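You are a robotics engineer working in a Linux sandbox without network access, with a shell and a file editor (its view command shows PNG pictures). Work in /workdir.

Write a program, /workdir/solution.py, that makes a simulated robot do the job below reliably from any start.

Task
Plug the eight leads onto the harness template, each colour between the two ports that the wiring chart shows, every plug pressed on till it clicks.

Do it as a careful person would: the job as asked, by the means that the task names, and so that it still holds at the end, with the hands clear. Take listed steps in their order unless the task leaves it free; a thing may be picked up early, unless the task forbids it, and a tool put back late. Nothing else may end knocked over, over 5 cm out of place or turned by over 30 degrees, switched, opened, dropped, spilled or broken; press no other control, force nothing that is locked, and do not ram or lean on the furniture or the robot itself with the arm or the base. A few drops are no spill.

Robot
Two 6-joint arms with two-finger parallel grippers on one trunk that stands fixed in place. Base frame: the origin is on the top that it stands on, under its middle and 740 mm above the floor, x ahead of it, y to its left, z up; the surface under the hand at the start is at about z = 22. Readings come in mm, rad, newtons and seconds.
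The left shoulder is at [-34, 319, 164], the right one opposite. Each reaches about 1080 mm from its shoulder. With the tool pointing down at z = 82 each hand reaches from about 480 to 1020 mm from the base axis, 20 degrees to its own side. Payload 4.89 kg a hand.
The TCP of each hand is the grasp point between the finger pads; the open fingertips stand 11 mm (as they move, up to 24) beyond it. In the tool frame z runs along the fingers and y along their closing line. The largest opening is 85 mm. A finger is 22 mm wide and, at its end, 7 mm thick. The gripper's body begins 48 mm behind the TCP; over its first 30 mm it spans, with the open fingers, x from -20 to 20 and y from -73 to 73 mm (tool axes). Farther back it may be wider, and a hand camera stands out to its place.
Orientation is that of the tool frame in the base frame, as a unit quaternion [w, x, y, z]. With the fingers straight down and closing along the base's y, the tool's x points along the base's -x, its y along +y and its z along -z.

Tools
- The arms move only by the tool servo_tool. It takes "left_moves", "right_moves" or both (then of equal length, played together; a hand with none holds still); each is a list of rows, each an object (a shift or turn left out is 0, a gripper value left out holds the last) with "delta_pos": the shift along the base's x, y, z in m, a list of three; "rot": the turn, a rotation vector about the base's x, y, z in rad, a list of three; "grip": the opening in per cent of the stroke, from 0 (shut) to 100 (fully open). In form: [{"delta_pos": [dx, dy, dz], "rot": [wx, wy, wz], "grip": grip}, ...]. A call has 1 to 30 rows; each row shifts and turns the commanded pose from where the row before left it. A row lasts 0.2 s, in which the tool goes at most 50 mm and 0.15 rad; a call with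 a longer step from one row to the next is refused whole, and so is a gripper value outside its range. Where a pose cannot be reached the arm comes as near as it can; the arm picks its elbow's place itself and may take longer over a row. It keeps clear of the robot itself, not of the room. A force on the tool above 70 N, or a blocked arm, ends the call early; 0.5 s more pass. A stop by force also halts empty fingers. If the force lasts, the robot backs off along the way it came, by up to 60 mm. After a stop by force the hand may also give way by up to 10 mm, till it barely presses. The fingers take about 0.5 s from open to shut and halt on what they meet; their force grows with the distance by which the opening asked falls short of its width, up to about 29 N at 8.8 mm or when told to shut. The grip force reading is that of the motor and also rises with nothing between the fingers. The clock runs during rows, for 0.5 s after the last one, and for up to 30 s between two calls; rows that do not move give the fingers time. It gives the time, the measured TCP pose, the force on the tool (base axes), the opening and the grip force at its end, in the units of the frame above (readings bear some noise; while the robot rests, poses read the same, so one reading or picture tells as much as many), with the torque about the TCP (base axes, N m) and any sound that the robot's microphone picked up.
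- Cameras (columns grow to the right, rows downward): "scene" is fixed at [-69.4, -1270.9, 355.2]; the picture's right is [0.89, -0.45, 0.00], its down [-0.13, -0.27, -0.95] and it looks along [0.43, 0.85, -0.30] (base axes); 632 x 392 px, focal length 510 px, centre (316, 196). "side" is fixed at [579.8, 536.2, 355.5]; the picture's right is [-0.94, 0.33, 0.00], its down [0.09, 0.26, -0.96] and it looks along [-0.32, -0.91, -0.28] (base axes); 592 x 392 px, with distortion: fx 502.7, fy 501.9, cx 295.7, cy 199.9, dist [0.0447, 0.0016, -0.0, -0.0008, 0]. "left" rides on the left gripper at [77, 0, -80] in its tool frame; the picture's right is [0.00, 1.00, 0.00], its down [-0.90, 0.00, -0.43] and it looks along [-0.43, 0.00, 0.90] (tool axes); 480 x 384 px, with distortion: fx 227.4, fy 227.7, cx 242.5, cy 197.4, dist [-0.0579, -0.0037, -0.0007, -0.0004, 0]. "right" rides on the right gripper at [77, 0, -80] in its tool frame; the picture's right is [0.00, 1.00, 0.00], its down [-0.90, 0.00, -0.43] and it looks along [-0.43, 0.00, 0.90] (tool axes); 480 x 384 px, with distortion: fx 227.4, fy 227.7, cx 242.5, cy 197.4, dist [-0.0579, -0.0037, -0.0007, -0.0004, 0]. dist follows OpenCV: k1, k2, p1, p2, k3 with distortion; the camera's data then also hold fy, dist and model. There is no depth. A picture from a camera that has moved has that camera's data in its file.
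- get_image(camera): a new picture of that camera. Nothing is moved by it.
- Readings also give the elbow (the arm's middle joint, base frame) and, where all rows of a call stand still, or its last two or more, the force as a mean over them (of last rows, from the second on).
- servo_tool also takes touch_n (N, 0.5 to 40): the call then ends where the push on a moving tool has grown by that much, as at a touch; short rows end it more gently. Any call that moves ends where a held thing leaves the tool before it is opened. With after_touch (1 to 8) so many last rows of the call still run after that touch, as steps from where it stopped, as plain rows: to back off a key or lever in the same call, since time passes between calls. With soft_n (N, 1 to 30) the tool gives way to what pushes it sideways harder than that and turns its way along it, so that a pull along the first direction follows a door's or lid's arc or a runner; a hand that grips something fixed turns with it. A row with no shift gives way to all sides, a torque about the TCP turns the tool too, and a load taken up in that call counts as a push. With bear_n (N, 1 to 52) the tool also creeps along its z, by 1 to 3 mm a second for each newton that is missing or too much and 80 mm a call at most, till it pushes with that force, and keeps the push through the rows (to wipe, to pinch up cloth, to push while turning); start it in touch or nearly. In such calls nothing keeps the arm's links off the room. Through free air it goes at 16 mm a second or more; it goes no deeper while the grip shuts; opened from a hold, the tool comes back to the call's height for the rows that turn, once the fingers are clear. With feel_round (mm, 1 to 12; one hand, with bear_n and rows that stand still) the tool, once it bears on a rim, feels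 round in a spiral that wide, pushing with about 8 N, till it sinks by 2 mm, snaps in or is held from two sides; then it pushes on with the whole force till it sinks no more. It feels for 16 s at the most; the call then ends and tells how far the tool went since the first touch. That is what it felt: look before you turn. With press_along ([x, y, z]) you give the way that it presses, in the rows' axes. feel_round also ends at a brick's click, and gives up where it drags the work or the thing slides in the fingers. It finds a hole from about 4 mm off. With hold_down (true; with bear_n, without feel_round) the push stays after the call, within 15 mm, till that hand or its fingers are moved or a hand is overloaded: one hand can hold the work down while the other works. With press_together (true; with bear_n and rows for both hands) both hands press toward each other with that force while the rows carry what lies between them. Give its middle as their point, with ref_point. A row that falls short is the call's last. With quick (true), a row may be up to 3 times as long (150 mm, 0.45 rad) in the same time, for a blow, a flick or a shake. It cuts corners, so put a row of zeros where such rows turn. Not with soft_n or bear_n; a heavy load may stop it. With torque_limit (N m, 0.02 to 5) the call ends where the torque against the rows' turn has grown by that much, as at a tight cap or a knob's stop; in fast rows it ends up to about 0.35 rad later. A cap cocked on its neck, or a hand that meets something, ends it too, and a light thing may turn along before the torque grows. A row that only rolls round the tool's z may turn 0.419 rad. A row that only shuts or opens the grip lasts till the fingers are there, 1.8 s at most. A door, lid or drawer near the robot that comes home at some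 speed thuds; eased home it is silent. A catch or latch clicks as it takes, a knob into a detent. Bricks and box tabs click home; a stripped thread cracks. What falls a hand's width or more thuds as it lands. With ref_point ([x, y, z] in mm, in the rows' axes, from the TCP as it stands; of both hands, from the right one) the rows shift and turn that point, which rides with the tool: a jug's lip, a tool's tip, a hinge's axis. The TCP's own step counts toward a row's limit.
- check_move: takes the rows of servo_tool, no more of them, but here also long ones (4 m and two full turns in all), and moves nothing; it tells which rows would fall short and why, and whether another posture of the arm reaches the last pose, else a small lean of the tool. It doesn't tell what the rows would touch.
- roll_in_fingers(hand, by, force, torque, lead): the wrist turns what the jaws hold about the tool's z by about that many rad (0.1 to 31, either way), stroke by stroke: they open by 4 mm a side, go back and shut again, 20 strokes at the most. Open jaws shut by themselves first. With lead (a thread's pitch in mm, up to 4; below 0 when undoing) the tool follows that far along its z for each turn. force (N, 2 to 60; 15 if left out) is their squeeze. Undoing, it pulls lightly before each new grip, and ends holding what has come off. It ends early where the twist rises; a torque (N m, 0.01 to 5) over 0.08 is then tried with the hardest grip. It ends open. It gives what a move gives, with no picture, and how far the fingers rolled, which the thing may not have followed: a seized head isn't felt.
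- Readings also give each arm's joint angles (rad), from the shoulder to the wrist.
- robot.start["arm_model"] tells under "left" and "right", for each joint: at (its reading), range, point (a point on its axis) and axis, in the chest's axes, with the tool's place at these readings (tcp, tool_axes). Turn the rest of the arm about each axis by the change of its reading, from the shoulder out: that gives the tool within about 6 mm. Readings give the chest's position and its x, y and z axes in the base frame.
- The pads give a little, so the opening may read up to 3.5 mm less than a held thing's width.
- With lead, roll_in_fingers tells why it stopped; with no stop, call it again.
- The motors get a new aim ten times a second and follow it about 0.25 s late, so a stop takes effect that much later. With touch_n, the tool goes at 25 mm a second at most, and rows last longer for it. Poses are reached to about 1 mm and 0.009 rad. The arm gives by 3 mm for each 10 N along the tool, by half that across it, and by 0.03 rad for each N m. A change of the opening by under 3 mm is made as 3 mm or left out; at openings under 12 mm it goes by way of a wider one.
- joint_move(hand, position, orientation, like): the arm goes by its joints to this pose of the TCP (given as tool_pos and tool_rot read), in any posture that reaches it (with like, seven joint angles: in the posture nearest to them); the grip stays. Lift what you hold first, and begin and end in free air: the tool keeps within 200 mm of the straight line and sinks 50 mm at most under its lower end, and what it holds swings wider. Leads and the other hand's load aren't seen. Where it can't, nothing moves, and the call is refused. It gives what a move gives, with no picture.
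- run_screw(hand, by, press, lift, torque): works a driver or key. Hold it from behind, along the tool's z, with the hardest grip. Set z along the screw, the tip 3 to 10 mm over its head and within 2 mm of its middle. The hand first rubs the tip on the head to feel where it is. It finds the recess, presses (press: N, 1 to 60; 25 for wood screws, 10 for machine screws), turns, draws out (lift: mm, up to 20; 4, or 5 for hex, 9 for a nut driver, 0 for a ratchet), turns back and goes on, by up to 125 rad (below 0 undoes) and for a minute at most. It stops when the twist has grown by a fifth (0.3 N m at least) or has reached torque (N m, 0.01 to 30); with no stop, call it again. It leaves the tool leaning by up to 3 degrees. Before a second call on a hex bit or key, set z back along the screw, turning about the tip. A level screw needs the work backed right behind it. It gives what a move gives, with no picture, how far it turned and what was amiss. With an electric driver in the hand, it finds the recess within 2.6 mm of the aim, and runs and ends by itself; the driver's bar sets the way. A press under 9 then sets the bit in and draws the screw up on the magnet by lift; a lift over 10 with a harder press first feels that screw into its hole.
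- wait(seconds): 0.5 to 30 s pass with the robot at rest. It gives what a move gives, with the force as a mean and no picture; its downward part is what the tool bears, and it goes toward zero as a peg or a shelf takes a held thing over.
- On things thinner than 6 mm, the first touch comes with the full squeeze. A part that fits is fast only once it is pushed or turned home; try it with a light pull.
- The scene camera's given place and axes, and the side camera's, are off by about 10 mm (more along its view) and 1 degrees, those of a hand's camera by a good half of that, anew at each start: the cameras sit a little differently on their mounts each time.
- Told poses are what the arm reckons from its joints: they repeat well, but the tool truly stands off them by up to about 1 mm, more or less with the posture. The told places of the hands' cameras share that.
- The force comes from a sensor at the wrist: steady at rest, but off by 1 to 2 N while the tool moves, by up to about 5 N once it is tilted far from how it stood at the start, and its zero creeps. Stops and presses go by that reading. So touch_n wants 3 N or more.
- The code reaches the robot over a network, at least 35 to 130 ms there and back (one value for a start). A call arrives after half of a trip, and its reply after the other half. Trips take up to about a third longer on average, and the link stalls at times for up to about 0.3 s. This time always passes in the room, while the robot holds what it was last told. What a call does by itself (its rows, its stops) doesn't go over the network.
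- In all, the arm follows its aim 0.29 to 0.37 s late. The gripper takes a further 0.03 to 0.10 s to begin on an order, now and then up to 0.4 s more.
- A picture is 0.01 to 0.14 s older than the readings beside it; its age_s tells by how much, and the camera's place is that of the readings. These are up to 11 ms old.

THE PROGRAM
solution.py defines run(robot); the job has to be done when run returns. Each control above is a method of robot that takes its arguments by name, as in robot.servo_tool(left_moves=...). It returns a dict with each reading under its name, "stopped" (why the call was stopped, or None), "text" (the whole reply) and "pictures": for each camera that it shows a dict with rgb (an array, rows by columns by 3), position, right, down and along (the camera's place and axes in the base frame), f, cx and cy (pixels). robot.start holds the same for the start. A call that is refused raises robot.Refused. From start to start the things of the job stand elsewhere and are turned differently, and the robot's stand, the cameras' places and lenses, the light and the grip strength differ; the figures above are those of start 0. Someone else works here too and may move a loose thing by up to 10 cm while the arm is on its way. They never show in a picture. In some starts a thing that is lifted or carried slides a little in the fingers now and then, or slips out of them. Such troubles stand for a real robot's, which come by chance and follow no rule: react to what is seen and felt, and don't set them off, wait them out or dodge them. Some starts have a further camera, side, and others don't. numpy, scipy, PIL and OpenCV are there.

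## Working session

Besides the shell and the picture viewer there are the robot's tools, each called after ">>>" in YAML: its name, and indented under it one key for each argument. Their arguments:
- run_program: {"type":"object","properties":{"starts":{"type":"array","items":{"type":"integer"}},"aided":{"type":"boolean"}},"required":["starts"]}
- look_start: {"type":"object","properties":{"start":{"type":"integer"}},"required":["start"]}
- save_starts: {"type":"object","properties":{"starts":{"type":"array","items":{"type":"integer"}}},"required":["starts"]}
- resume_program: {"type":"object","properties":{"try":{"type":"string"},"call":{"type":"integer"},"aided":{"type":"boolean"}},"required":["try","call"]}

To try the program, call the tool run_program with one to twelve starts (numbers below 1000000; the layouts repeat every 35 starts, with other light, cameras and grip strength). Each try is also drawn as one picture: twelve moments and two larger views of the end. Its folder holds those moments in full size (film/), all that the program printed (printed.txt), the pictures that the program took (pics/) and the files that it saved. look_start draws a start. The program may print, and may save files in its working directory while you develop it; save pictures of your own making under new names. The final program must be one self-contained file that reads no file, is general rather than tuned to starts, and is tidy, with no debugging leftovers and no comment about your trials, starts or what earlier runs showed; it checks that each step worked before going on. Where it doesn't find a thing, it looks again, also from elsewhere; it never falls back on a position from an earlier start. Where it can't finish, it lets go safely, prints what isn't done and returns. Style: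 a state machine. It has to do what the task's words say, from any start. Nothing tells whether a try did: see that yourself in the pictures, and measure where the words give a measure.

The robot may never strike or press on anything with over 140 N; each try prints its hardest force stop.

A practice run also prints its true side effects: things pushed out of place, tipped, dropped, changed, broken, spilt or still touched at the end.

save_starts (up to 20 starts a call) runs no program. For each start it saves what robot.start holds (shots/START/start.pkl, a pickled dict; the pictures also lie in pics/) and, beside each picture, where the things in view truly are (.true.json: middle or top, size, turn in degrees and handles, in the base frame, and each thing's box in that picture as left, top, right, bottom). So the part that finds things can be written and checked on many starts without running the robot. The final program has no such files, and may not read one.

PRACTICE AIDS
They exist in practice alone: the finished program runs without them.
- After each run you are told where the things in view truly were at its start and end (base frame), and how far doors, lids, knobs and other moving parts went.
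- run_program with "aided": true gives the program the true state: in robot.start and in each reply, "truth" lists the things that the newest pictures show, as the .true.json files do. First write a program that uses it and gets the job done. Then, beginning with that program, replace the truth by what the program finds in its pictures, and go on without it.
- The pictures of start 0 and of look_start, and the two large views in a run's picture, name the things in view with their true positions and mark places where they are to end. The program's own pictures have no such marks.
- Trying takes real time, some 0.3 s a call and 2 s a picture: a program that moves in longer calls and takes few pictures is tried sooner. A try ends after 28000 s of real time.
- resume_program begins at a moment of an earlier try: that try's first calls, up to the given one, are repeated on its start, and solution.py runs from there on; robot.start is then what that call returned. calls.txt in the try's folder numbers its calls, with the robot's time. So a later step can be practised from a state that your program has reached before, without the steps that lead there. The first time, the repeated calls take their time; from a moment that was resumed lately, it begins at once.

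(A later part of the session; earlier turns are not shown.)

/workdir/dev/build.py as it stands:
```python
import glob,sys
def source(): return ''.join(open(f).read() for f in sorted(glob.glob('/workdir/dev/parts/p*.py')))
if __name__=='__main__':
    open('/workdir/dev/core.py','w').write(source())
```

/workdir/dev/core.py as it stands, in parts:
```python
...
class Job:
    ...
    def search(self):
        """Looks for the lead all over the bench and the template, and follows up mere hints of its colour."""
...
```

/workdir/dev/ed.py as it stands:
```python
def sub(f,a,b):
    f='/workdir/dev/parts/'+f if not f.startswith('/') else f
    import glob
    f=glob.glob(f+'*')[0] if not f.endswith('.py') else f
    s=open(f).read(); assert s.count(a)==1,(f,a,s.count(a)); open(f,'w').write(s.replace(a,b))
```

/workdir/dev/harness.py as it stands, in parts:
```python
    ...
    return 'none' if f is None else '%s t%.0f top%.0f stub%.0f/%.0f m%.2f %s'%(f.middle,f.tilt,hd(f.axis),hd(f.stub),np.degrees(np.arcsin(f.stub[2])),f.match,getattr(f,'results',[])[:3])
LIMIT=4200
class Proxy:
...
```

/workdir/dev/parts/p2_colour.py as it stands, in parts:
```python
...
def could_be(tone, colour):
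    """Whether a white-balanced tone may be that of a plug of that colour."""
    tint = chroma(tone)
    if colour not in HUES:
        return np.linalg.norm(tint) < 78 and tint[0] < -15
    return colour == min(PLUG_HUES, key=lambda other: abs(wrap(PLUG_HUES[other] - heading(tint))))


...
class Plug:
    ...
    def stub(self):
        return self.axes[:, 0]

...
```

```bash
cd /workdir/dev; timeout 560 python dry.py 1 2 12 17 2>&1 | tail -30; cat t24.out
```

```text
All eight leads are plugged on.
013_start2 1 cpu 15 sim 1045 aside 5 ['red', 'whi', 'bla', 'ora', 'pur', 'yel', 'gre', 'blu'] ['1 6 -8.', '1 6 0.0', '1 6 4.0', '1 6 60.', '1 6 -56', '1 6 44.', '1 6 20.', '1 6 40.']
All eight leads are plugged on.
013_start12 1 cpu 15 sim 1043 aside 4 ['red', 'whi', 'bla', 'ora', 'pur', 'yel', 'gre', 'blu'] ['1 6 -4.', '1 6 36.', '1 6 12.', '1 6 60.', '1 6 -52', '1 6 44.', '1 6 8.0', '1 6 40.']
All eight leads are plugged on.
013_start17 1 cpu 16 sim 1107 aside 6 ['red', 'whi', 'yel', 'bla', 'ora', 'pur', 'gre', 'blu'] ['0.5 6 -', '1 6 -24', '1 6 28.', '1 6 36.', '1 6 68.', '1 3 -56', '1 6 4.0', '1 6 44.']
rejected 3 black [ 442.9 -623.8    7.3] 0.8426713623847275 90.08038973425388
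rejected 12 black [ 311.3 -669.    10.5] 0.8038441164979329 88.42170094155736
rejected 12 black [ 359.4 -647.5   11.2] 0.911351367521249 0.9419375527095032
rejected 13 black [ 309.5 -684.4   11.6] 0.9505835104658664 0.2783339386288954
170 Counter({('orange', 'green'): 2, ('red', 'black'): 1, ('red', 'orange'): 1, ('orange', 'yellow'): 1, ('red', 'green'): 1, ('orange', 'white'): 1, ('white', 'purple'): 1, ('black', 'blue'): 1})
```

```bash
cd /workdir/dev; python - <<'E'
from ed import sub
sub('p2','''    if not len(tones) or not could_be(np.median(tones, 0), colour):''','''    if not len(tones) or colour != "black" and not could_be(np.median(tones, 0), colour):''')
E
python build.py; cat > final.py <<'E'
import build
text=''.join(l for l in build.source().splitlines(True) if not l.rstrip().endswith('#D'))
open('/workdir/dev/final_solution.py','w').write(text)
E
python final.py; python -m pyflakes final_solution.py 2>&1 | head; sed -i 's/^LIMIT=4200/LIMIT=5400/' harness.py
```

```text
python3.13: No module named pyflakes
```

>>> run_program:
  starts: [35,37,38,40,42,46,47,49,51,52,53,54]
  aided: true

```text
start 35: the program ran to its end; ended at 1744 s after 937 calls; force stops 0; side effects: none; picture: runs/017_start35/film.png
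truly, at the start (base frame, mm): white lead middle [261.0, -114.0, 6.0]; white plug middle [176.0, -98.0, 10.0], turned 16.0 degrees; white plug middle [315.0, -177.0, 10.0], turned 96.0 degrees; yellow lead middle [265.0, -769.0, 5.0]; yellow plug middle [168.0, -780.0, 10.0], turned 44.0 degrees; yellow plug middle [362.0, -776.0, 8.0], turned -143.0 degrees; blue lead middle [317.0, -614.0, 5.0]; blue plug middle [177.0, -652.0, 10.0], turned 41.0 degrees; blue plug middle [426.0, -640.0, 7.0], turned 32.0 degrees; green lead middle [288.0, -701.0, 5.0]; green plug middle [177.0, -754.0, 10.0], turned 48.0 degrees; green plug middle [410.0, -705.0, 10.0], turned 156.0 degrees; purple lead middle [337.0, 58.0, 6.0]; purple plug middle [250.0, 38.0, 10.0], turned 53.0 degrees; purple plug middle [409.0, 9.0, 10.0], turned 107.0 degrees; orange lead middle [453.0, -646.0, 5.0]
truly, at the end (base frame, mm): white lead middle [403.0, -208.0, 26.0]; white plug middle [352.0, -226.0, 37.0], turned 75.0 degrees; white plug middle [431.0, -261.0, 37.0], turned 47.0 degrees; yellow lead middle [436.0, -303.0, 49.0]; yellow plug middle [354.0, -271.0, 37.0], turned 6.0 degrees; yellow plug middle [432.0, -384.0, 38.0], turned 27.0 degrees; blue lead middle [442.0, -394.0, 39.0]; blue plug middle [354.0, -313.0, 37.0], turned 7.0 degrees; blue plug middle [432.0, -506.0, 37.0], turned 26.0 degrees; green lead middle [363.0, -262.0, 41.0]; green plug middle [353.0, -353.0, 37.0], turned 38.0 degrees; green plug middle [278.0, -228.0, 38.0], turned 22.0 degrees; purple lead middle [236.0, -308.0, 36.0]; purple plug middle [272.0, -378.0, 37.0], turned 153.0 degrees; purple plug middle [272.0, -271.0, 37.0], turned 177.0 degrees; orange lead middle [369.0, -363.0, 34.0]
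All eight leads are plugged on.

start 37: the program ran to its end; ended at 1403 s after 732 calls; force stops 0; side effects: none; picture: runs/017_start37/film.png
truly, at the start (base frame, mm): white lead middle [363.0, -74.0, 6.0]; white plug middle [283.0, -103.0, 10.0], turned 50.0 degrees; white plug middle [443.0, -102.0, 10.0], turned 130.0 degrees; yellow lead middle [252.0, -770.0, 9.0]; yellow plug middle [172.0, -779.0, 10.0], turned 58.0 degrees; yellow plug middle [270.0, -811.0, 8.0], turned -96.0 degrees; blue lead middle [442.0, -644.0, 5.0]; blue plug middle [299.0, -617.0, 10.0], turned 13.0 degrees; blue plug middle [557.0, -734.0, 10.0], turned 119.0 degrees; green lead middle [368.0, -757.0, 5.0]; green plug middle [249.0, -803.0, 10.0], turned 32.0 degrees; green plug middle [492.0, -742.0, 10.0], turned 167.0 degrees; purple lead middle [439.0, 4.0, 6.0]; purple plug middle [349.0, 7.0, 10.0], turned 47.0 degrees; purple plug middle [524.0, -34.0, 8.0], turned 116.0 degrees; orange lead middle [323.0, -598.0, 5.0]
truly, at the end (base frame, mm): white lead middle [412.0, -208.0, 30.0]; white plug middle [352.0, -226.0, 37.0], turned 74.0 degrees; white plug middle [431.0, -261.0, 37.0], turned 45.0 degrees; yellow lead middle [414.0, -308.0, 46.0]; yellow plug middle [352.0, -268.0, 38.0], turned 66.0 degrees; yellow plug middle [431.0, -383.0, 37.0], turned 41.0 degrees; blue lead middle [445.0, -381.0, 41.0]; blue plug middle [432.0, -506.0, 37.0], turned 30.0 degrees; blue plug middle [354.0, -313.0, 37.0], turned 5.0 degrees; green lead middle [358.0, -258.0, 39.0]; green plug middle [353.0, -353.0, 37.0], turned 42.0 degrees; green plug middle [277.0, -227.0, 37.0], turned 36.0 degrees; purple lead middle [232.0, -314.0, 36.0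]; purple plug middle [272.0, -270.0, 37.0], turned 164.0 degrees; purple plug middle [272.0, -378.0, 37.0], turned 156.0 degrees; orange lead middle [261.0, -413.0, 36.0]
All eight leads are plugged on.

start 38: the program ran to its end; ended at 1802 s after 959 calls; force stops 0; side effects: none; picture: runs/017_start38/film.png
truly, at the start (base frame, mm): white lead middle [231.0, -96.0, 7.0]; white plug middle [172.0, -156.0, 10.0], turned 76.0 degrees; white plug middle [316.0, -87.0, 10.0], turned 155.0 degrees; yellow lead middle [276.0, -753.0, 9.0]; yellow plug middle [191.0, -810.0, 10.0], turned 80.0 degrees; yellow plug middle [338.0, -760.0, 8.0], turned -18.0 degrees; blue lead middle [257.0, -615.0, 4.0]; blue plug middle [123.0, -673.0, 10.0], turned 47.0 degrees; blue plug middle [403.0, -625.0, 10.0], turned 153.0 degrees; green lead middle [441.0, -647.0, 5.0]; green plug middle [325.0, -688.0, 10.0], turned 42.0 degrees; green plug middle [562.0, -663.0, 10.0], turned 150.0 degrees; purple lead middle [241.0, -88.0, 6.0]; purple plug middle [153.0, -87.0, 10.0], turned 38.0 degrees; purple plug middle [298.0, -156.0, 10.0], turned 92.0 degrees; orange lead middle [379.0, -705.0, 5.0]
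truly, at the end (base frame, mm): white lead middle [407.0, -211.0, 35.0]; white plug middle [431.0, -261.0, 37.0], turned 48.0 degrees; white plug middle [352.0, -226.0, 37.0], turned 76.0 degrees; yellow lead middle [415.0, -175.0, 24.0]; yellow plug middle [353.0, -269.0, 37.0], turned 39.0 degrees; yellow plug middle [454.0, -94.0, 9.0], turned -112.0 degrees; blue lead middle [449.0, -386.0, 35.0]; blue plug middle [354.0, -313.0, 37.0], turned 6.0 degrees; blue plug middle [431.0, -505.0, 37.0], turned 39.0 degrees; green lead middle [364.0, -264.0, 41.0]; green plug middle [278.0, -228.0, 38.0], turned 25.0 degrees; green plug middle [354.0, -354.0, 38.0], turned 30.0 degrees; purple lead middle [238.0, -326.0, 36.0]; purple plug middle [272.0, -271.0, 37.0], turned 179.0 degrees; purple plug middle [272.0, -379.0, 37.0], turned -179.0 degrees; orange lead middle [367.0, -358.0, 38.0]
Not done: the red plug at battery, the red plug at preamp 9v, the yellow plug at middle.

start 40: the program ran to its end; ended at 2148 s after 1287 calls; force stops 0; side effects: none; picture: runs/017_start40/film.png
truly, at the start (base frame, mm): white lead middle [235.0, -77.0, 6.0]; white plug middle [175.0, -137.0, 10.0], turned 76.0 degrees; white plug middle [320.0, -68.0, 10.0], turned 156.0 degrees; yellow lead middle [285.0, -767.0, 5.0]; yellow plug middle [168.0, -781.0, 10.0], turned 26.0 degrees; yellow plug middle [381.0, -778.0, 7.0], turned 85.0 degrees; blue lead middle [322.0, -648.0, 10.0]; blue plug middle [168.0, -653.0, 10.0], turned 16.0 degrees; blue plug middle [443.0, -659.0, 8.0], turned 37.0 degrees; green lead middle [410.0, -658.0, 5.0]; green plug middle [293.0, -695.0, 10.0], turned 40.0 degrees; green plug middle [530.0, -678.0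, 10.0], turned 148.0 degrees; purple lead middle [287.0, 40.0, 6.0]; purple plug middle [216.0, -13.0, 10.0], turned 75.0 degrees; purple plug middle [373.0, 22.0, 10.0], turned 129.0 degrees; orange lead middle [270.0, -641.0, 5.0]
truly, at the end (base frame, mm): white lead middle [407.0, -209.0, 29.0]; white plug middle [430.0, -260.0, 38.0], turned 56.0 degrees; white plug middle [351.0, -226.0, 38.0], turned 85.0 degrees; yellow lead middle [317.0, -181.0, 26.0]; yellow plug middle [353.0, -269.0, 37.0], turned 32.0 degrees; yellow plug middle [246.0, -97.0, 8.0], turned -49.0 degrees; blue lead middle [431.0, -391.0, 44.0]; blue plug middle [354.0, -312.0, 38.0], turned 22.0 degrees; blue plug middle [432.0, -505.0, 37.0], turned 27.0 degrees; green lead middle [358.0, -266.0, 50.0]; green plug middle [278.0, -228.0, 37.0], turned 24.0 degrees; green plug middle [353.0, -353.0, 37.0], turned 38.0 degrees; purple lead middle [240.0, -323.0, 39.0]; purple plug middle [272.0, -271.0, 37.0], turned 177.0 degrees; purple plug middle [272.0, -379.0, 38.0], turned -179.0 degrees; orange lead middle [362.0, -354.0, 38.0]
Not done: the yellow plug at middle.

start 42: the program ran to its end; ended at 1737 s after 963 calls; force stops 0; side effects: none; picture: runs/017_start42/film.png
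truly, at the start (base frame, mm): white lead middle [240.0, -91.0, 6.0]; white plug middle [156.0, -82.0, 10.0], turned 24.0 degrees; white plug middle [300.0, -151.0, 10.0], turned 104.0 degrees; yellow lead middle [316.0, -765.0, 5.0]; yellow plug middle [204.0, -780.0, 10.0], turned 29.0 degrees; yellow plug middle [423.0, -801.0, 10.0], turned 139.0 degrees; blue lead middle [296.0, -538.0, 4.0]; blue plug middle [152.0, -561.0, 10.0], turned 32.0 degrees; blue plug middle [435.0, -584.0, 10.0], turned 138.0 degrees; green lead middle [431.0, -703.0, 5.0]; green plug middle [310.0, -685.0, 10.0], turned 14.0 degrees; green plug middle [531.0, -773.0, 10.0], turned 122.0 degrees; purple lead middle [366.0, 54.0, 6.0]; purple plug middle [286.0, 16.0, 10.0], turned 64.0 degrees; purple plug middle [447.0, 19.0, 10.0], turned 116.0 degrees; orange lead middle [341.0, -643.0, 5.0]
truly, at the end (base frame, mm): white lead middle [410.0, -208.0, 34.0]; white plug middle [352.0, -226.0, 38.0], turned 75.0 degrees; white plug middle [431.0, -261.0, 37.0], turned 45.0 degrees; yellow lead middle [438.0, -302.0, 44.0]; yellow plug middle [431.0, -384.0, 37.0], turned 28.0 degrees; yellow plug middle [354.0, -270.0, 37.0], turned 17.0 degrees; blue lead middle [258.0, -588.0, 11.0]; blue plug middle [250.0, -680.0, 12.0], turned 98.0 degrees; blue plug middle [230.0, -551.0, 14.0], turned -45.0 degrees; green lead middle [362.0, -260.0, 40.0]; green plug middle [277.0, -227.0, 37.0], turned 36.0 degrees; green plug middle [354.0, -353.0, 37.0], turned 38.0 degrees; purple lead middle [226.0, -314.0, 41.0]; purple plug middle [272.0, -378.0, 38.0], turned 156.0 degrees; purple plug middle [272.0, -271.0, 38.0], turned 177.0 degrees; orange lead middle [371.0, -364.0, 33.0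]
Not done: the blue plug at switch b, the blue plug at bridge.

start 46: the program ran to its end; ended at 2079 s after 1142 calls; force stops 0; side effects: none; picture: runs/017_start46/film.png
truly, at the start (base frame, mm): white lead middle [255.0, -82.0, 6.0]; white plug middle [178.0, -119.0, 10.0], turned 57.0 degrees; white plug middle [338.0, -101.0, 10.0], turned 136.0 degrees; yellow lead middle [263.0, -788.0, 4.0]; yellow plug middle [169.0, -779.0, 10.0], turned 50.0 degrees; yellow plug middle [364.0, -774.0, 8.0], turned -159.0 degrees; blue lead middle [282.0, -605.0, 4.0]; blue plug middle [144.0, -654.0, 10.0], turned 43.0 degrees; blue plug middle [427.0, -625.0, 10.0], turned 149.0 degrees; green lead middle [259.0, -725.0, 5.0]; green plug middle [166.0, -730.0, 9.0], turned 162.0 degrees; green plug middle [386.0, -738.0, 10.0], turned 159.0 degrees; purple lead middle [376.0, 16.0, 5.0]; purple plug middle [285.0, 0.0, 8.0], turned 68.0 degrees; purple plug middle [465.0, -18.0, 10.0], turned 110.0 degrees; orange lead middle [279.0, -695.0, 4.0]
truly, at the end (base frame, mm): white lead middle [404.0, -210.0, 33.0]; white plug middle [352.0, -226.0, 37.0], turned 75.0 degrees; white plug middle [431.0, -261.0, 37.0], turned 46.0 degrees; yellow lead middle [428.0, -301.0, 41.0]; yellow plug middle [354.0, -269.0, 37.0], turned 31.0 degrees; yellow plug middle [432.0, -384.0, 37.0], turned 27.0 degrees; blue lead middle [451.0, -390.0, 49.0]; blue plug middle [354.0, -313.0, 37.0], turned -6.0 degrees; blue plug middle [432.0, -506.0, 37.0], turned 26.0 degrees; green lead middle [349.0, -269.0, 47.0]; green plug middle [278.0, -229.0, 37.0], turned -2.0 degrees; green plug middle [353.0, -353.0, 37.0], turned 38.0 degrees;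 purple lead middle [254.0, -324.0, 44.0]; purple plug middle [264.0, -406.0, 29.0], turned 148.0 degrees; purple plug middle [273.0, -269.0, 38.0], turned 132.0 degrees; orange lead middle [285.0, -463.0, 48.0]
Not done: the orange plug at volume out, the purple plug at tone.

start 47: the program ran to its end; ended at 2829 s after 1801 calls; force stops 1, the hardest at 70 N; side effects: sh yellow lead a on the floor; sh yellow lead b on the floor; sh green lead a on the floor; sh green lead b on the floor; picture: runs/017_start47/film.png
truly, at the start (base frame, mm): white lead middle [217.0, -178.0, 6.0]; white plug middle [145.0, -223.0, 10.0], turned 63.0 degrees; white plug middle [301.0, -188.0, 10.0], turned 143.0 degrees; yellow lead middle [437.0, -756.0, 5.0]; yellow plug middle [324.0, -746.0, 10.0], turned 17.0 degrees; yellow plug middle [533.0, -814.0, 10.0], turned 127.0 degrees; blue lead middle [347.0, -621.0, 21.0]; blue plug middle [479.0, -589.0, 7.0], turned -152.0 degrees; blue plug middle [265.0, -593.0, 7.0], turned 56.0 degrees; green lead middle [351.0, -728.0, 5.0]; green plug middle [230.0, -746.0, 10.0], turned 31.0 degrees; green plug middle [467.0, -766.0, 10.0], turned 139.0 degrees; purple lead middle [392.0, -71.0, 6.0]; purple plug middle [310.0, -106.0, 10.0], turned 61.0 degrees; purple plug middle [471.0, -111.0, 10.0], turned 115.0 degrees; orange lead middle [276.0, -648.0, 5.0]
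truly, at the end (base frame, mm): white lead middle [406.0, -262.0, 63.0]; white plug middle [353.0, -231.0, 39.0], turned -36.0 degrees; white plug middle [431.0, -261.0, 38.0], turned 46.0 degrees; yellow lead middle [632.0, -936.0, -736.0]; yellow plug middle [668.0, -829.0, -730.0], turned -96.0 degrees; yellow plug middle [641.0, -1038.0, -733.0], turned 126.0 degrees; blue lead middle [430.0, -355.0, 47.0]; blue plug middle [354.0, -313.0, 37.0], turned -4.0 degrees; blue plug middle [451.0, -298.0, 32.0], turned 16.0 degrees; green lead middle [459.0, -1000.0, -736.0]; green plug middle [522.0, -946.0, -733.0], turned -101.0 degrees; green plug middle [443.0, -938.0, -730.0], turned -130.0 degrees; purple lead middle [227.0, -314.0, 43.0]; purple plug middle [273.0, -378.0, 38.0], turned 157.0 degrees; purple plug middle [272.0, -271.0, 37.0], turned 178.0 degrees; orange lead middle [294.0, -547.0, 37.0]
ews += [self.look_from(p, lowest=150) for p in [p for p in poses if self.hand.margin(p, STROKE)[0] > 10][:1]]
              ~~~~~~~~~~~~~~^^^^^^^^^^^^^^^
  File "/workdir/dev/core.py", line 898, in look_from
    return self.hand.look()
           ~~~~~~~~~~~~~~^^
  File "/workdir/dev/core.py", line 847, in look
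    return View(self.listen(self.robot.get_image(camera="right"))["pictures"]["right"], self.mount)
                            ~~~~~~~~~~~~~~~~~~~~^^^^^^^^^^^^^^^^
  File "/workdir/dev/harness.py", line 12, in call
    if time.time()-s.t0>LIMIT or s.n>1800: raise RuntimeError('watchdog')
                                           ^^^^^^^^^^^^^^^^^^^^^^^^^^^^^^
RuntimeError: watchdog

start 49: the program ran to its end; ended at 1733 s after 923 calls; force stops 0; side effects: none; picture: runs/017_start49/film.png
truly, at the start (base frame, mm): white lead middle [195.0, -68.0, 6.0]; white plug middle [132.0, -125.0, 10.0], turned 70.0 degrees; white plug middle [279.0, -65.0, 10.0], turned 151.0 degrees; yellow lead middle [231.0, -812.0, 4.0]; yellow plug middle [118.0, -793.0, 8.0], turned -7.0 degrees; yellow plug middle [312.0, -789.0, 8.0], turned -80.0 degrees; blue lead middle [351.0, -573.0, 4.0]; blue plug middle [205.0, -581.0, 10.0], turned 26.0 degrees; blue plug middle [485.0, -633.0, 10.0], turned 132.0 degrees; green lead middle [346.0, -726.0, 5.0]; green plug middle [225.0, -709.0, 10.0], turned 15.0 degrees; green plug middle [447.0, -795.0, 10.0], turned 123.0 degrees; purple lead middle [199.0, 47.0, 6.0]; purple plug middle [121.0, 5.0, 10.0], turned 66.0 degrees; purple plug middle [282.0, 14.0, 10.0], turned 120.0 degrees; orange lead middle [241.0, -673.0, 5.0]
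truly, at the end (base frame, mm): white lead middle [362.0, -207.0, 33.0]; white plug middle [302.0, -226.0, 37.0], turned 76.0 degrees; white plug middle [381.0, -261.0, 37.0], turned 44.0 degrees; yellow lead middle [383.0, -297.0, 48.0]; yellow plug middle [304.0, -270.0, 37.0], turned 16.0 degrees; yellow plug middle [381.0, -383.0, 37.0], turned 42.0 degrees; blue lead middle [400.0, -388.0, 39.0]; blue plug middle [382.0, -506.0, 37.0], turned 27.0 degrees; blue plug middle [304.0, -313.0, 37.0], turned 6.0 degrees; green lead middle [313.0, -263.0, 42.0]; green plug middle [228.0, -228.0, 37.0], turned 25.0 degrees; green plug middle [303.0, -353.0, 37.0], turned 37.0 degrees; purple lead middle [263.0, -310.0, 39.0]; purple plug middle [228.0, -379.0, 37.0], turned 9.0 degrees; purple plug middle [228.0, -271.0, 37.0], turned 1.0 degrees; orange lead middle [222.0, -421.0, 37.0]
All eight leads are plugged on.

start 51: the program ran to its end; ended at 2245 s after 1349 calls; force stops 2, the hardest at 99 N; side effects: none; picture: runs/017_start51/film.png
truly, at the start (base frame, mm): white lead middle [380.0, -48.0, 6.0]; white plug middle [296.0, -59.0, 10.0], turned 38.0 degrees; white plug middle [453.0, -93.0, 10.0], turned 118.0 degrees; yellow lead middle [363.0, -728.0, 3.0]; yellow plug middle [296.0, -755.0, 9.0], turned -134.0 degrees; yellow plug middle [432.0, -703.0, 10.0], turned 32.0 degrees; blue lead middle [435.0, -579.0, 4.0]; blue plug middle [289.0, -585.0, 10.0], turned 26.0 degrees; blue plug middle [567.0, -641.0, 10.0], turned 131.0 degrees; green lead middle [303.0, -736.0, 11.0]; green plug middle [176.0, -738.0, 10.0], turned 13.0 degrees; green plug middle [388.0, -742.0, 8.0], turned -4.0 degrees; purple lead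 middle [417.0, 58.0, 6.0]; purple plug middle [331.0, 35.0, 10.0], turned 54.0 degrees; purple plug middle [490.0, 10.0, 10.0], turned 108.0 degrees; orange lead middle [376.0, -672.0, 5.0]
truly, at the end (base frame, mm): white lead middle [409.0, -208.0, 31.0]; white plug middle [431.0, -261.0, 37.0], turned 47.0 degrees; white plug middle [352.0, -226.0, 37.0], turned 74.0 degrees; yellow lead middle [428.0, -134.0, 18.0]; yellow plug middle [465.0, -99.0, 11.0], turned -125.0 degrees; yellow plug middle [395.0, -189.0, 10.0], turned -19.0 degrees; blue lead middle [449.0, -387.0, 45.0]; blue plug middle [432.0, -506.0, 37.0], turned 27.0 degrees; blue plug middle [354.0, -312.0, 38.0], turned 15.0 degrees; green lead middle [336.0, -286.0, 39.0]; green plug middle [353.0, -353.0, 37.0], turned 33.0 degrees; green plug middle [277.0, -227.0, 39.0], turned 35.0 degrees; purple lead middle [234.0, -309.0, 37.0]; purple plug middle [272.0, -378.0, 37.0], turned 154.0 degrees; purple plug middle [272.0, -271.0, 37.0], turned 176.0 degrees; orange lead middle [280.0, -411.0, 49.0]
Not done: the red plug at battery, the red plug at preamp 9v, the yellow plug at switch m, the yellow plug at middle.

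start 52: the program ran to its end; ended at 1852 s after 988 calls; force stops 1, the hardest at 127 N; side effects: none; picture: runs/017_start52/film.png
truly, at the start (base frame, mm): white lead middle [352.0, -84.0, 6.0]; white plug middle [268.0, -83.0, 10.0], turned 30.0 degrees; white plug middle [418.0, -138.0, 10.0], turned 110.0 degrees; yellow lead middle [216.0, -804.0, 2.0]; yellow plug middle [115.0, -781.0, 7.0], turned -79.0 degrees; yellow plug middle [314.0, -792.0, 7.0], turned -72.0 degrees; blue lead middle [223.0, -637.0, 4.0]; blue plug middle [104.0, -722.0, 10.0], turned 59.0 degrees; blue plug middle [367.0, -616.0, 10.0], turned 165.0 degrees; green lead middle [373.0, -724.0, 5.0]; green plug middle [268.0, -787.0, 10.0], turned 52.0 degrees; green plug middle [495.0, -715.0, 10.0], turned 161.0 degrees; purple lead middle [316.0, 9.0, 6.0]; purple plug middle [228.0, -6.0, 10.0], turned 48.0 degrees; purple plug middle [384.0, -48.0, 10.0], turned 102.0 degrees; orange lead middle [319.0, -687.0, 5.0]
truly, at the end (base frame, mm): white lead middle [362.0, -209.0, 30.0]; white plug middle [381.0, -261.0, 37.0], turned 48.0 degrees; white plug middle [302.0, -226.0, 37.0], turned 75.0 degrees; yellow lead middle [369.0, -305.0, 47.0]; yellow plug middle [382.0, -384.0, 37.0], turned 25.0 degrees; yellow plug middle [304.0, -270.0, 37.0], turned 27.0 degrees; blue lead middle [400.0, -388.0, 40.0]; blue plug middle [304.0, -313.0, 38.0], turned 7.0 degrees; blue plug middle [381.0, -506.0, 37.0], turned 26.0 degrees; green lead middle [310.0, -261.0, 46.0]; green plug middle [227.0, -227.0, 37.0], turned 38.0 degrees; green plug middle [303.0, -353.0, 37.0], turned 36.0 degrees; purple lead middle [191.0, -326.0, 38.0]; purple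 plug middle [222.0, -270.0, 37.0], turned 166.0 degrees; purple plug middle [222.0, -380.0, 37.0], turned -167.0 degrees; orange lead middle [319.0, -362.0, 33.0]
Not done: the red plug at battery.

start 53: the program ran to its end; ended at 1360 s after 687 calls; force stops 0; side effects: none; picture: runs/017_start53/film.png
truly, at the start (base frame, mm): white lead middle [261.0, -154.0, 13.0]; white plug middle [181.0, -187.0, 10.0], turned 53.0 degrees; white plug middle [341.0, -180.0, 10.0], turned 133.0 degrees; yellow lead middle [251.0, -702.0, 5.0]; yellow plug middle [143.0, -668.0, 10.0], turned 4.0 degrees; yellow plug middle [332.0, -780.0, 10.0], turned 114.0 degrees; blue lead middle [424.0, -619.0, 4.0]; blue plug middle [279.0, -633.0, 10.0], turned 29.0 degrees; blue plug middle [560.0, -672.0, 10.0], turned 135.0 degrees; green lead middle [408.0, -714.0, 5.0]; green plug middle [285.0, -721.0, 10.0], turned 26.0 degrees; green plug middle [520.0, -763.0, 10.0], turned 134.0 degrees; purple lead middle [189.0, -23.0, 6.0]; purple plug middle [143.0, -99.0, 10.0], turned 97.0 degrees; purple plug middle [277.0, -9.0, 10.0], turned 151.0 degrees; orange lead middle [377.0, -644.0, 5.0]
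truly, at the end (base frame, mm): white lead middle [407.0, -207.0, 32.0]; white plug middle [352.0, -226.0, 37.0], turned 73.0 degrees; white plug middle [431.0, -261.0, 37.0], turned 48.0 degrees; yellow lead middle [434.0, -296.0, 48.0]; yellow plug middle [354.0, -270.0, 38.0], turned 30.0 degrees; yellow plug middle [431.0, -383.0, 37.0], turned 40.0 degrees; blue lead middle [451.0, -389.0, 40.0]; blue plug middle [354.0, -313.0, 37.0], turned 5.0 degrees; blue plug middle [432.0, -506.0, 37.0], turned 26.0 degrees; green lead middle [365.0, -260.0, 42.0]; green plug middle [278.0, -228.0, 37.0], turned 24.0 degrees; green plug middle [353.0, -353.0, 37.0], turned 50.0 degrees; purple lead middle [322.0, -324.0, 38.0]; purple plug middle [278.0, -271.0, 37.0], turned 4.0 degrees; purple plug middle [278.0, -379.0, 38.0], turned -4.0 degrees; orange lead middle [257.0, -405.0, 41.0]
All eight leads are plugged on.

start 54: the program ran to its end; ended at 1749 s after 887 calls; force stops 1, the hardest at 70 N; side effects: none; picture: runs/017_start54/film.png
truly, at the start (base frame, mm): white lead middle [358.0, -121.0, 12.0]; white plug middle [444.0, -114.0, 10.0], turned 157.0 degrees; yellow lead middle [281.0, -763.0, 6.0]; yellow plug middle [167.0, -780.0, 10.0], turned 38.0 degrees; yellow plug middle [400.0, -761.0, 8.0], turned -173.0 degrees; blue lead middle [409.0, -652.0, 4.0]; blue plug middle [264.0, -624.0, 10.0], turned 18.0 degrees; blue plug middle [550.0, -713.0, 8.0], turned 160.0 degrees; green lead middle [228.0, -633.0, 5.0]; green plug middle [121.0, -693.0, 10.0], turned 52.0 degrees; green plug middle [350.0, -628.0, 10.0], turned 160.0 degrees; purple lead middle [317.0, 23.0, 6.0]; purple plug middle [234.0, -10.0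, 10.0], turned 60.0 degrees; purple plug middle [395.0, -18.0, 10.0], turned 114.0 degrees; orange lead middle [365.0, -704.0, 5.0]; orange plug middle [237.0, -689.0, 10.0], turned 16.0 degrees
truly, at the end (base frame, mm): white lead middle [410.0, -211.0, 37.0]; white plug middle [430.0, -261.0, 38.0], turned 48.0 degrees; white plug middle [352.0, -226.0, 37.0], turned 75.0 degrees; yellow lead middle [353.0, -332.0, 50.0]; yellow plug middle [426.0, -385.0, 37.0], turned 172.0 degrees; yellow plug middle [348.0, -272.0, 37.0], turned -157.0 degrees; blue lead middle [443.0, -381.0, 43.0]; blue plug middle [354.0, -313.0, 37.0], turned 10.0 degrees; blue plug middle [432.0, -506.0, 37.0], turned 26.0 degrees; green lead middle [262.0, -299.0, 40.0]; green plug middle [348.0, -354.0, 37.0], turned 165.0 degrees; green plug middle [272.0, -231.0, 38.0], turned -144.0 degrees; purple lead middle [229.0, -314.0, 40.0]; purple plug middle [272.0, -378.0, 38.0], turned 155.0 degrees; purple plug middle [272.0, -271.0, 37.0], turned 175.0 degrees; orange lead middle [258.0, -412.0, 42.0]
All eight leads are plugged on.
```

```bash
cd /workdir/dev; cat > st1.py <<'E'
import re,sys,glob,collections
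run=sys.argv[1]; only=sys.argv[2:]
for f in sorted(glob.glob(f'../runs/{run}_start*/trace.txt')):
    if only and f.split('start')[1].split('/')[0] not in only: continue
    groups=[]; cur=None; n=0; bad=False
    for l in open(f):
        if l[0]!='#':
            if l.split() and l.split()[0].isdigit(): n=int(l.split()[0])
            if groups and 'passed its limit' in l: groups[-1].append('!!!FORCE'+re.search(r'limit at (\d+)',l)[1]+f'@{n}')
            if groups and 'pop' in l: groups[-1].append(f'!POP@{n}')
            continue
        l=l[2:].strip(); w=l.split()
        if w[0]=='==' and w[1]=='LOCATE' and w[2]!=cur: cur=w[2]; groups.append([f'{cur}@{n}'])
        if not groups:
            if w[0]=='!!': print(l)
            continue
        out=groups[-1]
        if w[0]=='exam':
            m=re.search(r' t(\d+) top(\S+) stub(\S+)/(\S+) m(\S+)',l)
            out.append('-' if not m else 'S' if int(m[1])<25 else 'H' if int(m[1])>150 else f'L{m[4]}' if 65<int(m[1])<115 else f'T{m[1]}')
        elif w[0]=='plan': out.append('[%s%s]'%(re.search(r'beta (\S+)',l)[1].split('.')[0],'' if 'port' in l else 'x' if 'op 36' in l else 'a'))
        elif w[0]=='layout': out.append('LAY' if w[1:3]==['1','6'] else 'LAY(%s,%s)'%(w[1],w[2]))
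        elif w[0]=='seated': out.append('OK')
        elif w[0]=='stray': out.append('y'+w[2])
        elif w[0]=='!!': out.append('!'+w[1][:4]+':'+w[-1][:7]+f'@{n}')
    print('==',f.split('/')[2],n)
    for g in groups:
        if any(x[0]=='!' for x in g) or len(g)>13: print('  ',' '.join(g[:60]))
E
python st1.py 017
```

```text
== 017_start35 937
   red@346 L23 L42 [0x] L86 L14 [55a] L43 L33 [0x] L17 L43 [0x] L-13 L76 [60x] L-15 L71 [0x] y0.59 L36 [0x] L-17 L-12 [-35] LAY !PLUG:pin@572 L5 L-21 [-30] LAY OK L-12 [55x] S [-15] !PICK:empty@649 S [-0] OK
== 017_start37 732
   white@149 S [-0] LAY OK L48 [-25] !PICK:fingers@185 L17 [55x] !PICK:fingers@201 L9 [55x] S [-15] OK
   yellow@525 S [0] LAY OK y0.19 H - [55x] S [0] !BRIN:caught@599 y0.2 H - - [55x] !SET_:caught@642 T25 [-0x] !PICK:empty@657 y0.2 L72 [50a] S [-15] OK
== 017_start38 959
   red@37 S S [-15] LAY !LAY_:caught@57 L3 S [-0] LAY !LAY_:caught@85 L-2 S [0] LAY !LAY_:caught@111 L-2 S [-15] LAY(0.5,6) !LAY_:caught@137 L1 S [0] LAY !LAY_:caught@163
   white@169 S [0] LAY OK L76 [50a] !PICK:down@202 L39 [50x] S [-15] OK
   yellow@259 S [0] LAY OK y0.2 H - H [55x] L70 [50a] T30 [-0x] !PICK:empty@354 L30 [0x] L27 [55x] !PICK:empty@386 L21 [55x] !PICK:empty@400 L25 [-35x] !PICK:empty@414 L20 [50x] !PICK:empty@428 L24 [55x] !PICK:empty@442 L20 [50x] !PICK:empty@456 L16 [50x] !PICK:empty@470 L25 [50x] !PICK:empty@484 L18 [55x] !PICK:empty@498 L15 [20x] L8 [0x]
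   blue@547 S [0] LAY OK S [0] !PICK:down@580 S [-30] OK
   red@676 T123 S [0] LAY !LAY_:caught@696
   red@835 L-7 S [-0] LAY(0.8,3) !LAY_:caught@855 L-8 S [15] LAY !LAY_:caught@881
== 017_start40 1287
   yellow@150 S [0] LAY OK L42 [55x] !PICK:down@191 L42 [-30x] !PICK:empty@205 L41 [0x] L56 [0x] L61 [55a] !PICK:down@257 L47 [50x] !PICK:fingers@273 L51 [50x] L51 [60x] L40 [0x] L32 [60] !PICK:fingers@348 L20 [0x] L15 [0x] L11 [0x] L9 [0x] L5 [0x]
   blue@446 L9 S [0] LAY OK y0.31 - - - - - - y0.42 !SEAR:at@550 y0.41 - - - y0.41 !SEAR:at@601
   orange@734 L80 L89 - - [-20x] !PICK:empty@775 y0.11 L-10 [0x] !SET_:caught@802 y0.1 L12 [60x] y0.11 S [15] LAY OK L36 [50x] S [0] OK
   blue@993 y0.44 - y0.63 [0x] !PICK:empty@1032 y0.34 - - y0.5 [0x] !PICK:empty@1081 y0.6 [0x] !PICK:empty@1096 y0.54 S [-15] !PICK:fingers@1119 L-18 [35a] !PICK:empty@1133 L-17 L-17 L-19 L-17 L-18 [-35a] !PICK:empty@1185 L-20 [20a] !SET_:caught@1205 L-49 [0x] L-19 [55x] S [-0] OK
== 017_start42 963
   blue@41 S S [45] LAY !LAY_:caught@61 L-65 S [35a] S [-0] LAY !LAY_:caught@107 y0.7 [20x] !PICK:empty@126 S [15] LAY !LAY_:caught@144 y0.66 [0x] !PICK:empty@163 L-68 L-16 [0x] !PICK:down@182 S L-9 [0x] !PICK:caught@204
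   yellow@212 S [-15] !LAY_:out@225 S [-0] !LAY_:out@245 S [-0] !LAY_:out@265 S [-15] !LAY_:out@285 S [-0] !LAY_:out@304 S [-0] !LAY_:out@323
   purple@424 S [0] LAY OK L11 [0x] L8 [0x] L20 [60x] S [-15] OK
   white@619 L42 L51 [0x] L41 L78 [0x] L33 L50 [60x] S [0] LAY OK S [-15] OK
   blue@922 L-16 L34 [55] LAY(1,5) !LAY_:caught@945
== 017_start46 1142
   white@33 S [0] LAY OK L9 [50x] !PICK:down@74 L9 [50x] !PICK:down@87 L9 [0x] L20 [-30x] S [-15] OK
   purple@290 S [0] LAY OK L5 [0x] L4 [0x] L3 [60x] L1 [0x] L3 [60x] L-1 [50] !PLUG:empty@441 y0.78 [20x] !PICK:down@454 y0.78 [20x] !SET_:caught@472 L-15 [60] !PRES:click@502 y0.81 [-20x] !PICK:empty@516 y0.81 [20x] L-7 [0x] L-15 [60] !PRES:click@584 y0.8 [-20x] !PICK:down@597 y0.8 [20x] !PICK:down@610
   orange@665 L1 S [0] LAY OK L-5 [-35x] !PICK:down@705 L-6 [60x] L9 [0x] L12 [60x] L2 [0x] L11 [55x] L9 [60] !BRIN:one@820 L-5 [20x] L9 [55] !PLUG:empty@865 y0.84 [0x] !PICK:caught@881 !SET_:caught@883 y0.85 [0x] !PICK:caught@900 L-13 [55] !PLUG:pin@943 !SET_:caught@946
   green@1007 S [0] LAY OK S [-0] !PICK:fingers@1053 L88 [60] !PICK:fingers@1069 L-22 [60a] S [0] !PICK:fingers@1105 T48 [-15] OK
== 017_start47 1801
   blue@41 L-21 L-13 [55x] S [0] LAY OK S [-15x] S [-0] !BRIN:caught@134 S [0] !BRIN:caught@155 T32 [-0x] !PICK:empty@173 y0.84 [0x] S [-15] !PRES:click@229 y0.81 [0x] !SET_:caught@247 L-15 [60x] !SET_:caught@266 L-16 [55x] !SET_:caught@286 L-22 [45x] L-16 [0x] !SET_:caught@325 L-7 [55] !PLUG:pin@357 !SET_:caught@361
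   white@419 S [15] LAY OK L12 [50x] !PICK:caught@456 L9 [-30x] S [-15] OK
   green@513 y0.11 !SEAR:at@537
   black@540 S [15] LAY !LAY_:caught@552 - S - [15] LAY OK S [-15] OK
   orange@617 S [-0] LAY !!!FORCE70@648 !PRES:me@648
   yellow@651 - - - y0.0 !SEAR:at@691
   orange@762 y0.75 [0x] !PICK:caught@777 !SET_:caught@779 y0.74 [0x] !PICK:caught@797 !SET_:caught@799 y0.73 [0x] !PICK:caught@818 !SET_:caught@820 y0.61 [0x] !PICK:caught@839 !SET_:caught@841 y0.77 [0x] !PICK:caught@860 !SET_:caught@862 y0.77 [20x] !PICK:caught@880 !POP@882 !SET_:caught@882
   green@943 y0.11 y0.13 !SEAR:at@973
   yellow@976 y0.0 - - - y0.0 !SEAR:at@1024
   green@1027 y0.14 y0.13 !SEAR:at@1057
   yellow@1060 y0.0 - - - y0.0 !SEAR:at@1108
   green@1111 y0.14 y0.13 !SEAR:at@1141
   yellow@1144 y0.0 - - - y0.0 !SEAR:at@1192
   green@1195 y0.13 y0.13 !SEAR:at@1225
   yellow@1228 y0.0 - - - y0.0 !SEAR:at@1276
   green@1279 y0.14 y0.14 !SEAR:at@1309
   yellow@1312 y0.0 - - - y0.0 !SEAR:at@1360
   green@1363 y0.13 y0.14 !SEAR:at@1393
   yellow@1396 y0.0 - - - y0.0 !SEAR:at@1444
   green@1447 y0.13 y0.14 !SEAR:at@1477
   yellow@1480 y0.0 - - - y0.0 !SEAR:at@1529
   green@1532 y0.12 y0.13 !SEAR:at@1562
   yellow@1565 y0.0 - - - y0.0 !SEAR:at@1613
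   green@1616 y0.12 y0.13 !SEAR:at@1646
   yellow@1649 y0.0 - - - y0.0 !SEAR:at@1697
   green@1700 y0.13 y0.13 !SEAR:at@1730
   yellow@1733 y0.0 - - - y0.0 !SEAR:at@1781
== 017_start49 923
   red@39 S [0] LAY OK L47 [0x] L43 [55x] L71 [60a] L61 [60a] S [-15] !PRES:short@191 y0.8 [20x] !PICK:caught@207 !SET_:caught@209 y0.81 [-20x] !PICK:caught@225 !SET_:caught@227 y0.66 [20x] L74 [50] !PLUG:pin@279 S [-15] OK
   yellow@531 L-1 L1 [50x] L0 L2 [50x] L2 L1 [50x] L1 L2 [50x] !PICK:one@628 L2 L3 [50x] S [15] LAY OK L10 [55x] !PICK:down@702 L10 [0x] L12 [60x] S [-0] OK
== 017_start51 1349
   red@39 L-8 S [20a] L-14 S [-15] LAY !!!FORCE70@109 !PRES:me@109 y0.78 [0x] !PICK:down@124 y0.79 [0x] !PICK:down@139 y0.79 [20x] !PICK:down@154 y0.78 [-20x] !PICK:caught@172 !SET_:caught@174 y0.78 [-20x] !PICK:down@190
   green@321 S [0] LAY !!!FORCE99@363 !PRES:me@363
   red@368 y0.79 [20x] !PICK:down@378
   green@383 y0.09 L8 [60x] y0.12 T25 [-0] LAY OK y0.21 H [55x] y0.2 H [55x] y0.23 - y0.22 !SEAR:at@586 y0.22 H [55x] L30 [50x] S [-0] OK
   red@691 y0.79 [0x] !PICK:caught@706 !SET_:caught@708
   red@776 S [-0] LAY !LAY_:caught@790 !SET_:one@793
   yellow@889 L-1 L-8 [60x] L-27 [-35x] !PICK:empty@928 y0.0 L-21 [50x] L-19 H [50x] y0.0 L-23 [0x] y0.0 S [0] !PICK:fingers@1037 L-19 H [0x] y0.0 S [-0] !PICK:fingers@1085 L-12 H [0x] y0.0 L5 [50] LAY !PLUG:empty@1149
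   yellow@1154 y0.68 [0x] !PICK:caught@1169 y0.34 S [-0] LAY !PRES:click@1212
   yellow@1217 y0.78 [0x] !PICK:caught@1233
== 017_start52 988
   red@37 S [15] LAY OK S [-30] !PRES:short@103 y0.8 [20x] !PICK:caught@119 !SET_:caught@121 y0.81 [-20x] S [-15] !PRES:short@181 y0.8 [-20x] !PICK:caught@197 L14 [-30x] !PICK:empty@216 L-7 [50x] S [-15] !PRES:short@283 y0.8 [-20x] !SET_:caught@301 L83 [-25] !PRES:click@331 y0.8 [20x] !PICK:caught@347 !SET_:caught@349 y0.81 [-20x] !PICK:caught@365 !SET_:caught@367
   white@483 S [0] LAY !PRES:click@509
   white@514 y0.83 [0x] !!!FORCE127@527 y0.83 [0x] L-10 L14 [50x] S [-0] LAY OK S [-15] OK
   yellow@653 L-17 L-17 [50x] L-10 S [-0] LAY OK y0.33 H [55x] L33 [50x] !PICK:fingers@760 L14 [-30x] S [-0] OK
== 017_start53 687
   yellow@344 S [0] LAY OK L8 [60x] !PICK:way@383 L13 [0x] L-13 [55x] !PICK:empty@416 L7 [55x] y0.2 S [0] OK
== 017_start54 887
   white@37 S [-0] LAY !PRES:click@78
   green@381 S [0] !LAY_:out@394 S [-0] !LAY_:out@413 S [-0] !LAY_:out@432 S [-0] LAY OK S [0] OK
   yellow@539 S [0] !LAY_:out@552 y0.01 S [-0] !LAY_:out@580 y0.0 S [-0] !LAY_:out@608 L-5 S [50x] S [-0] LAY OK L11 [0x] L10 [0x] L12 [50x] !PICK:fingers@722 L9 [50x] S [0] OK
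   white@771 y0.73 [0x] !!!FORCE70@785 S [-0] LAY OK L78 [50a] !PICK:down@827 L38 [50x] S [-15] OK
```

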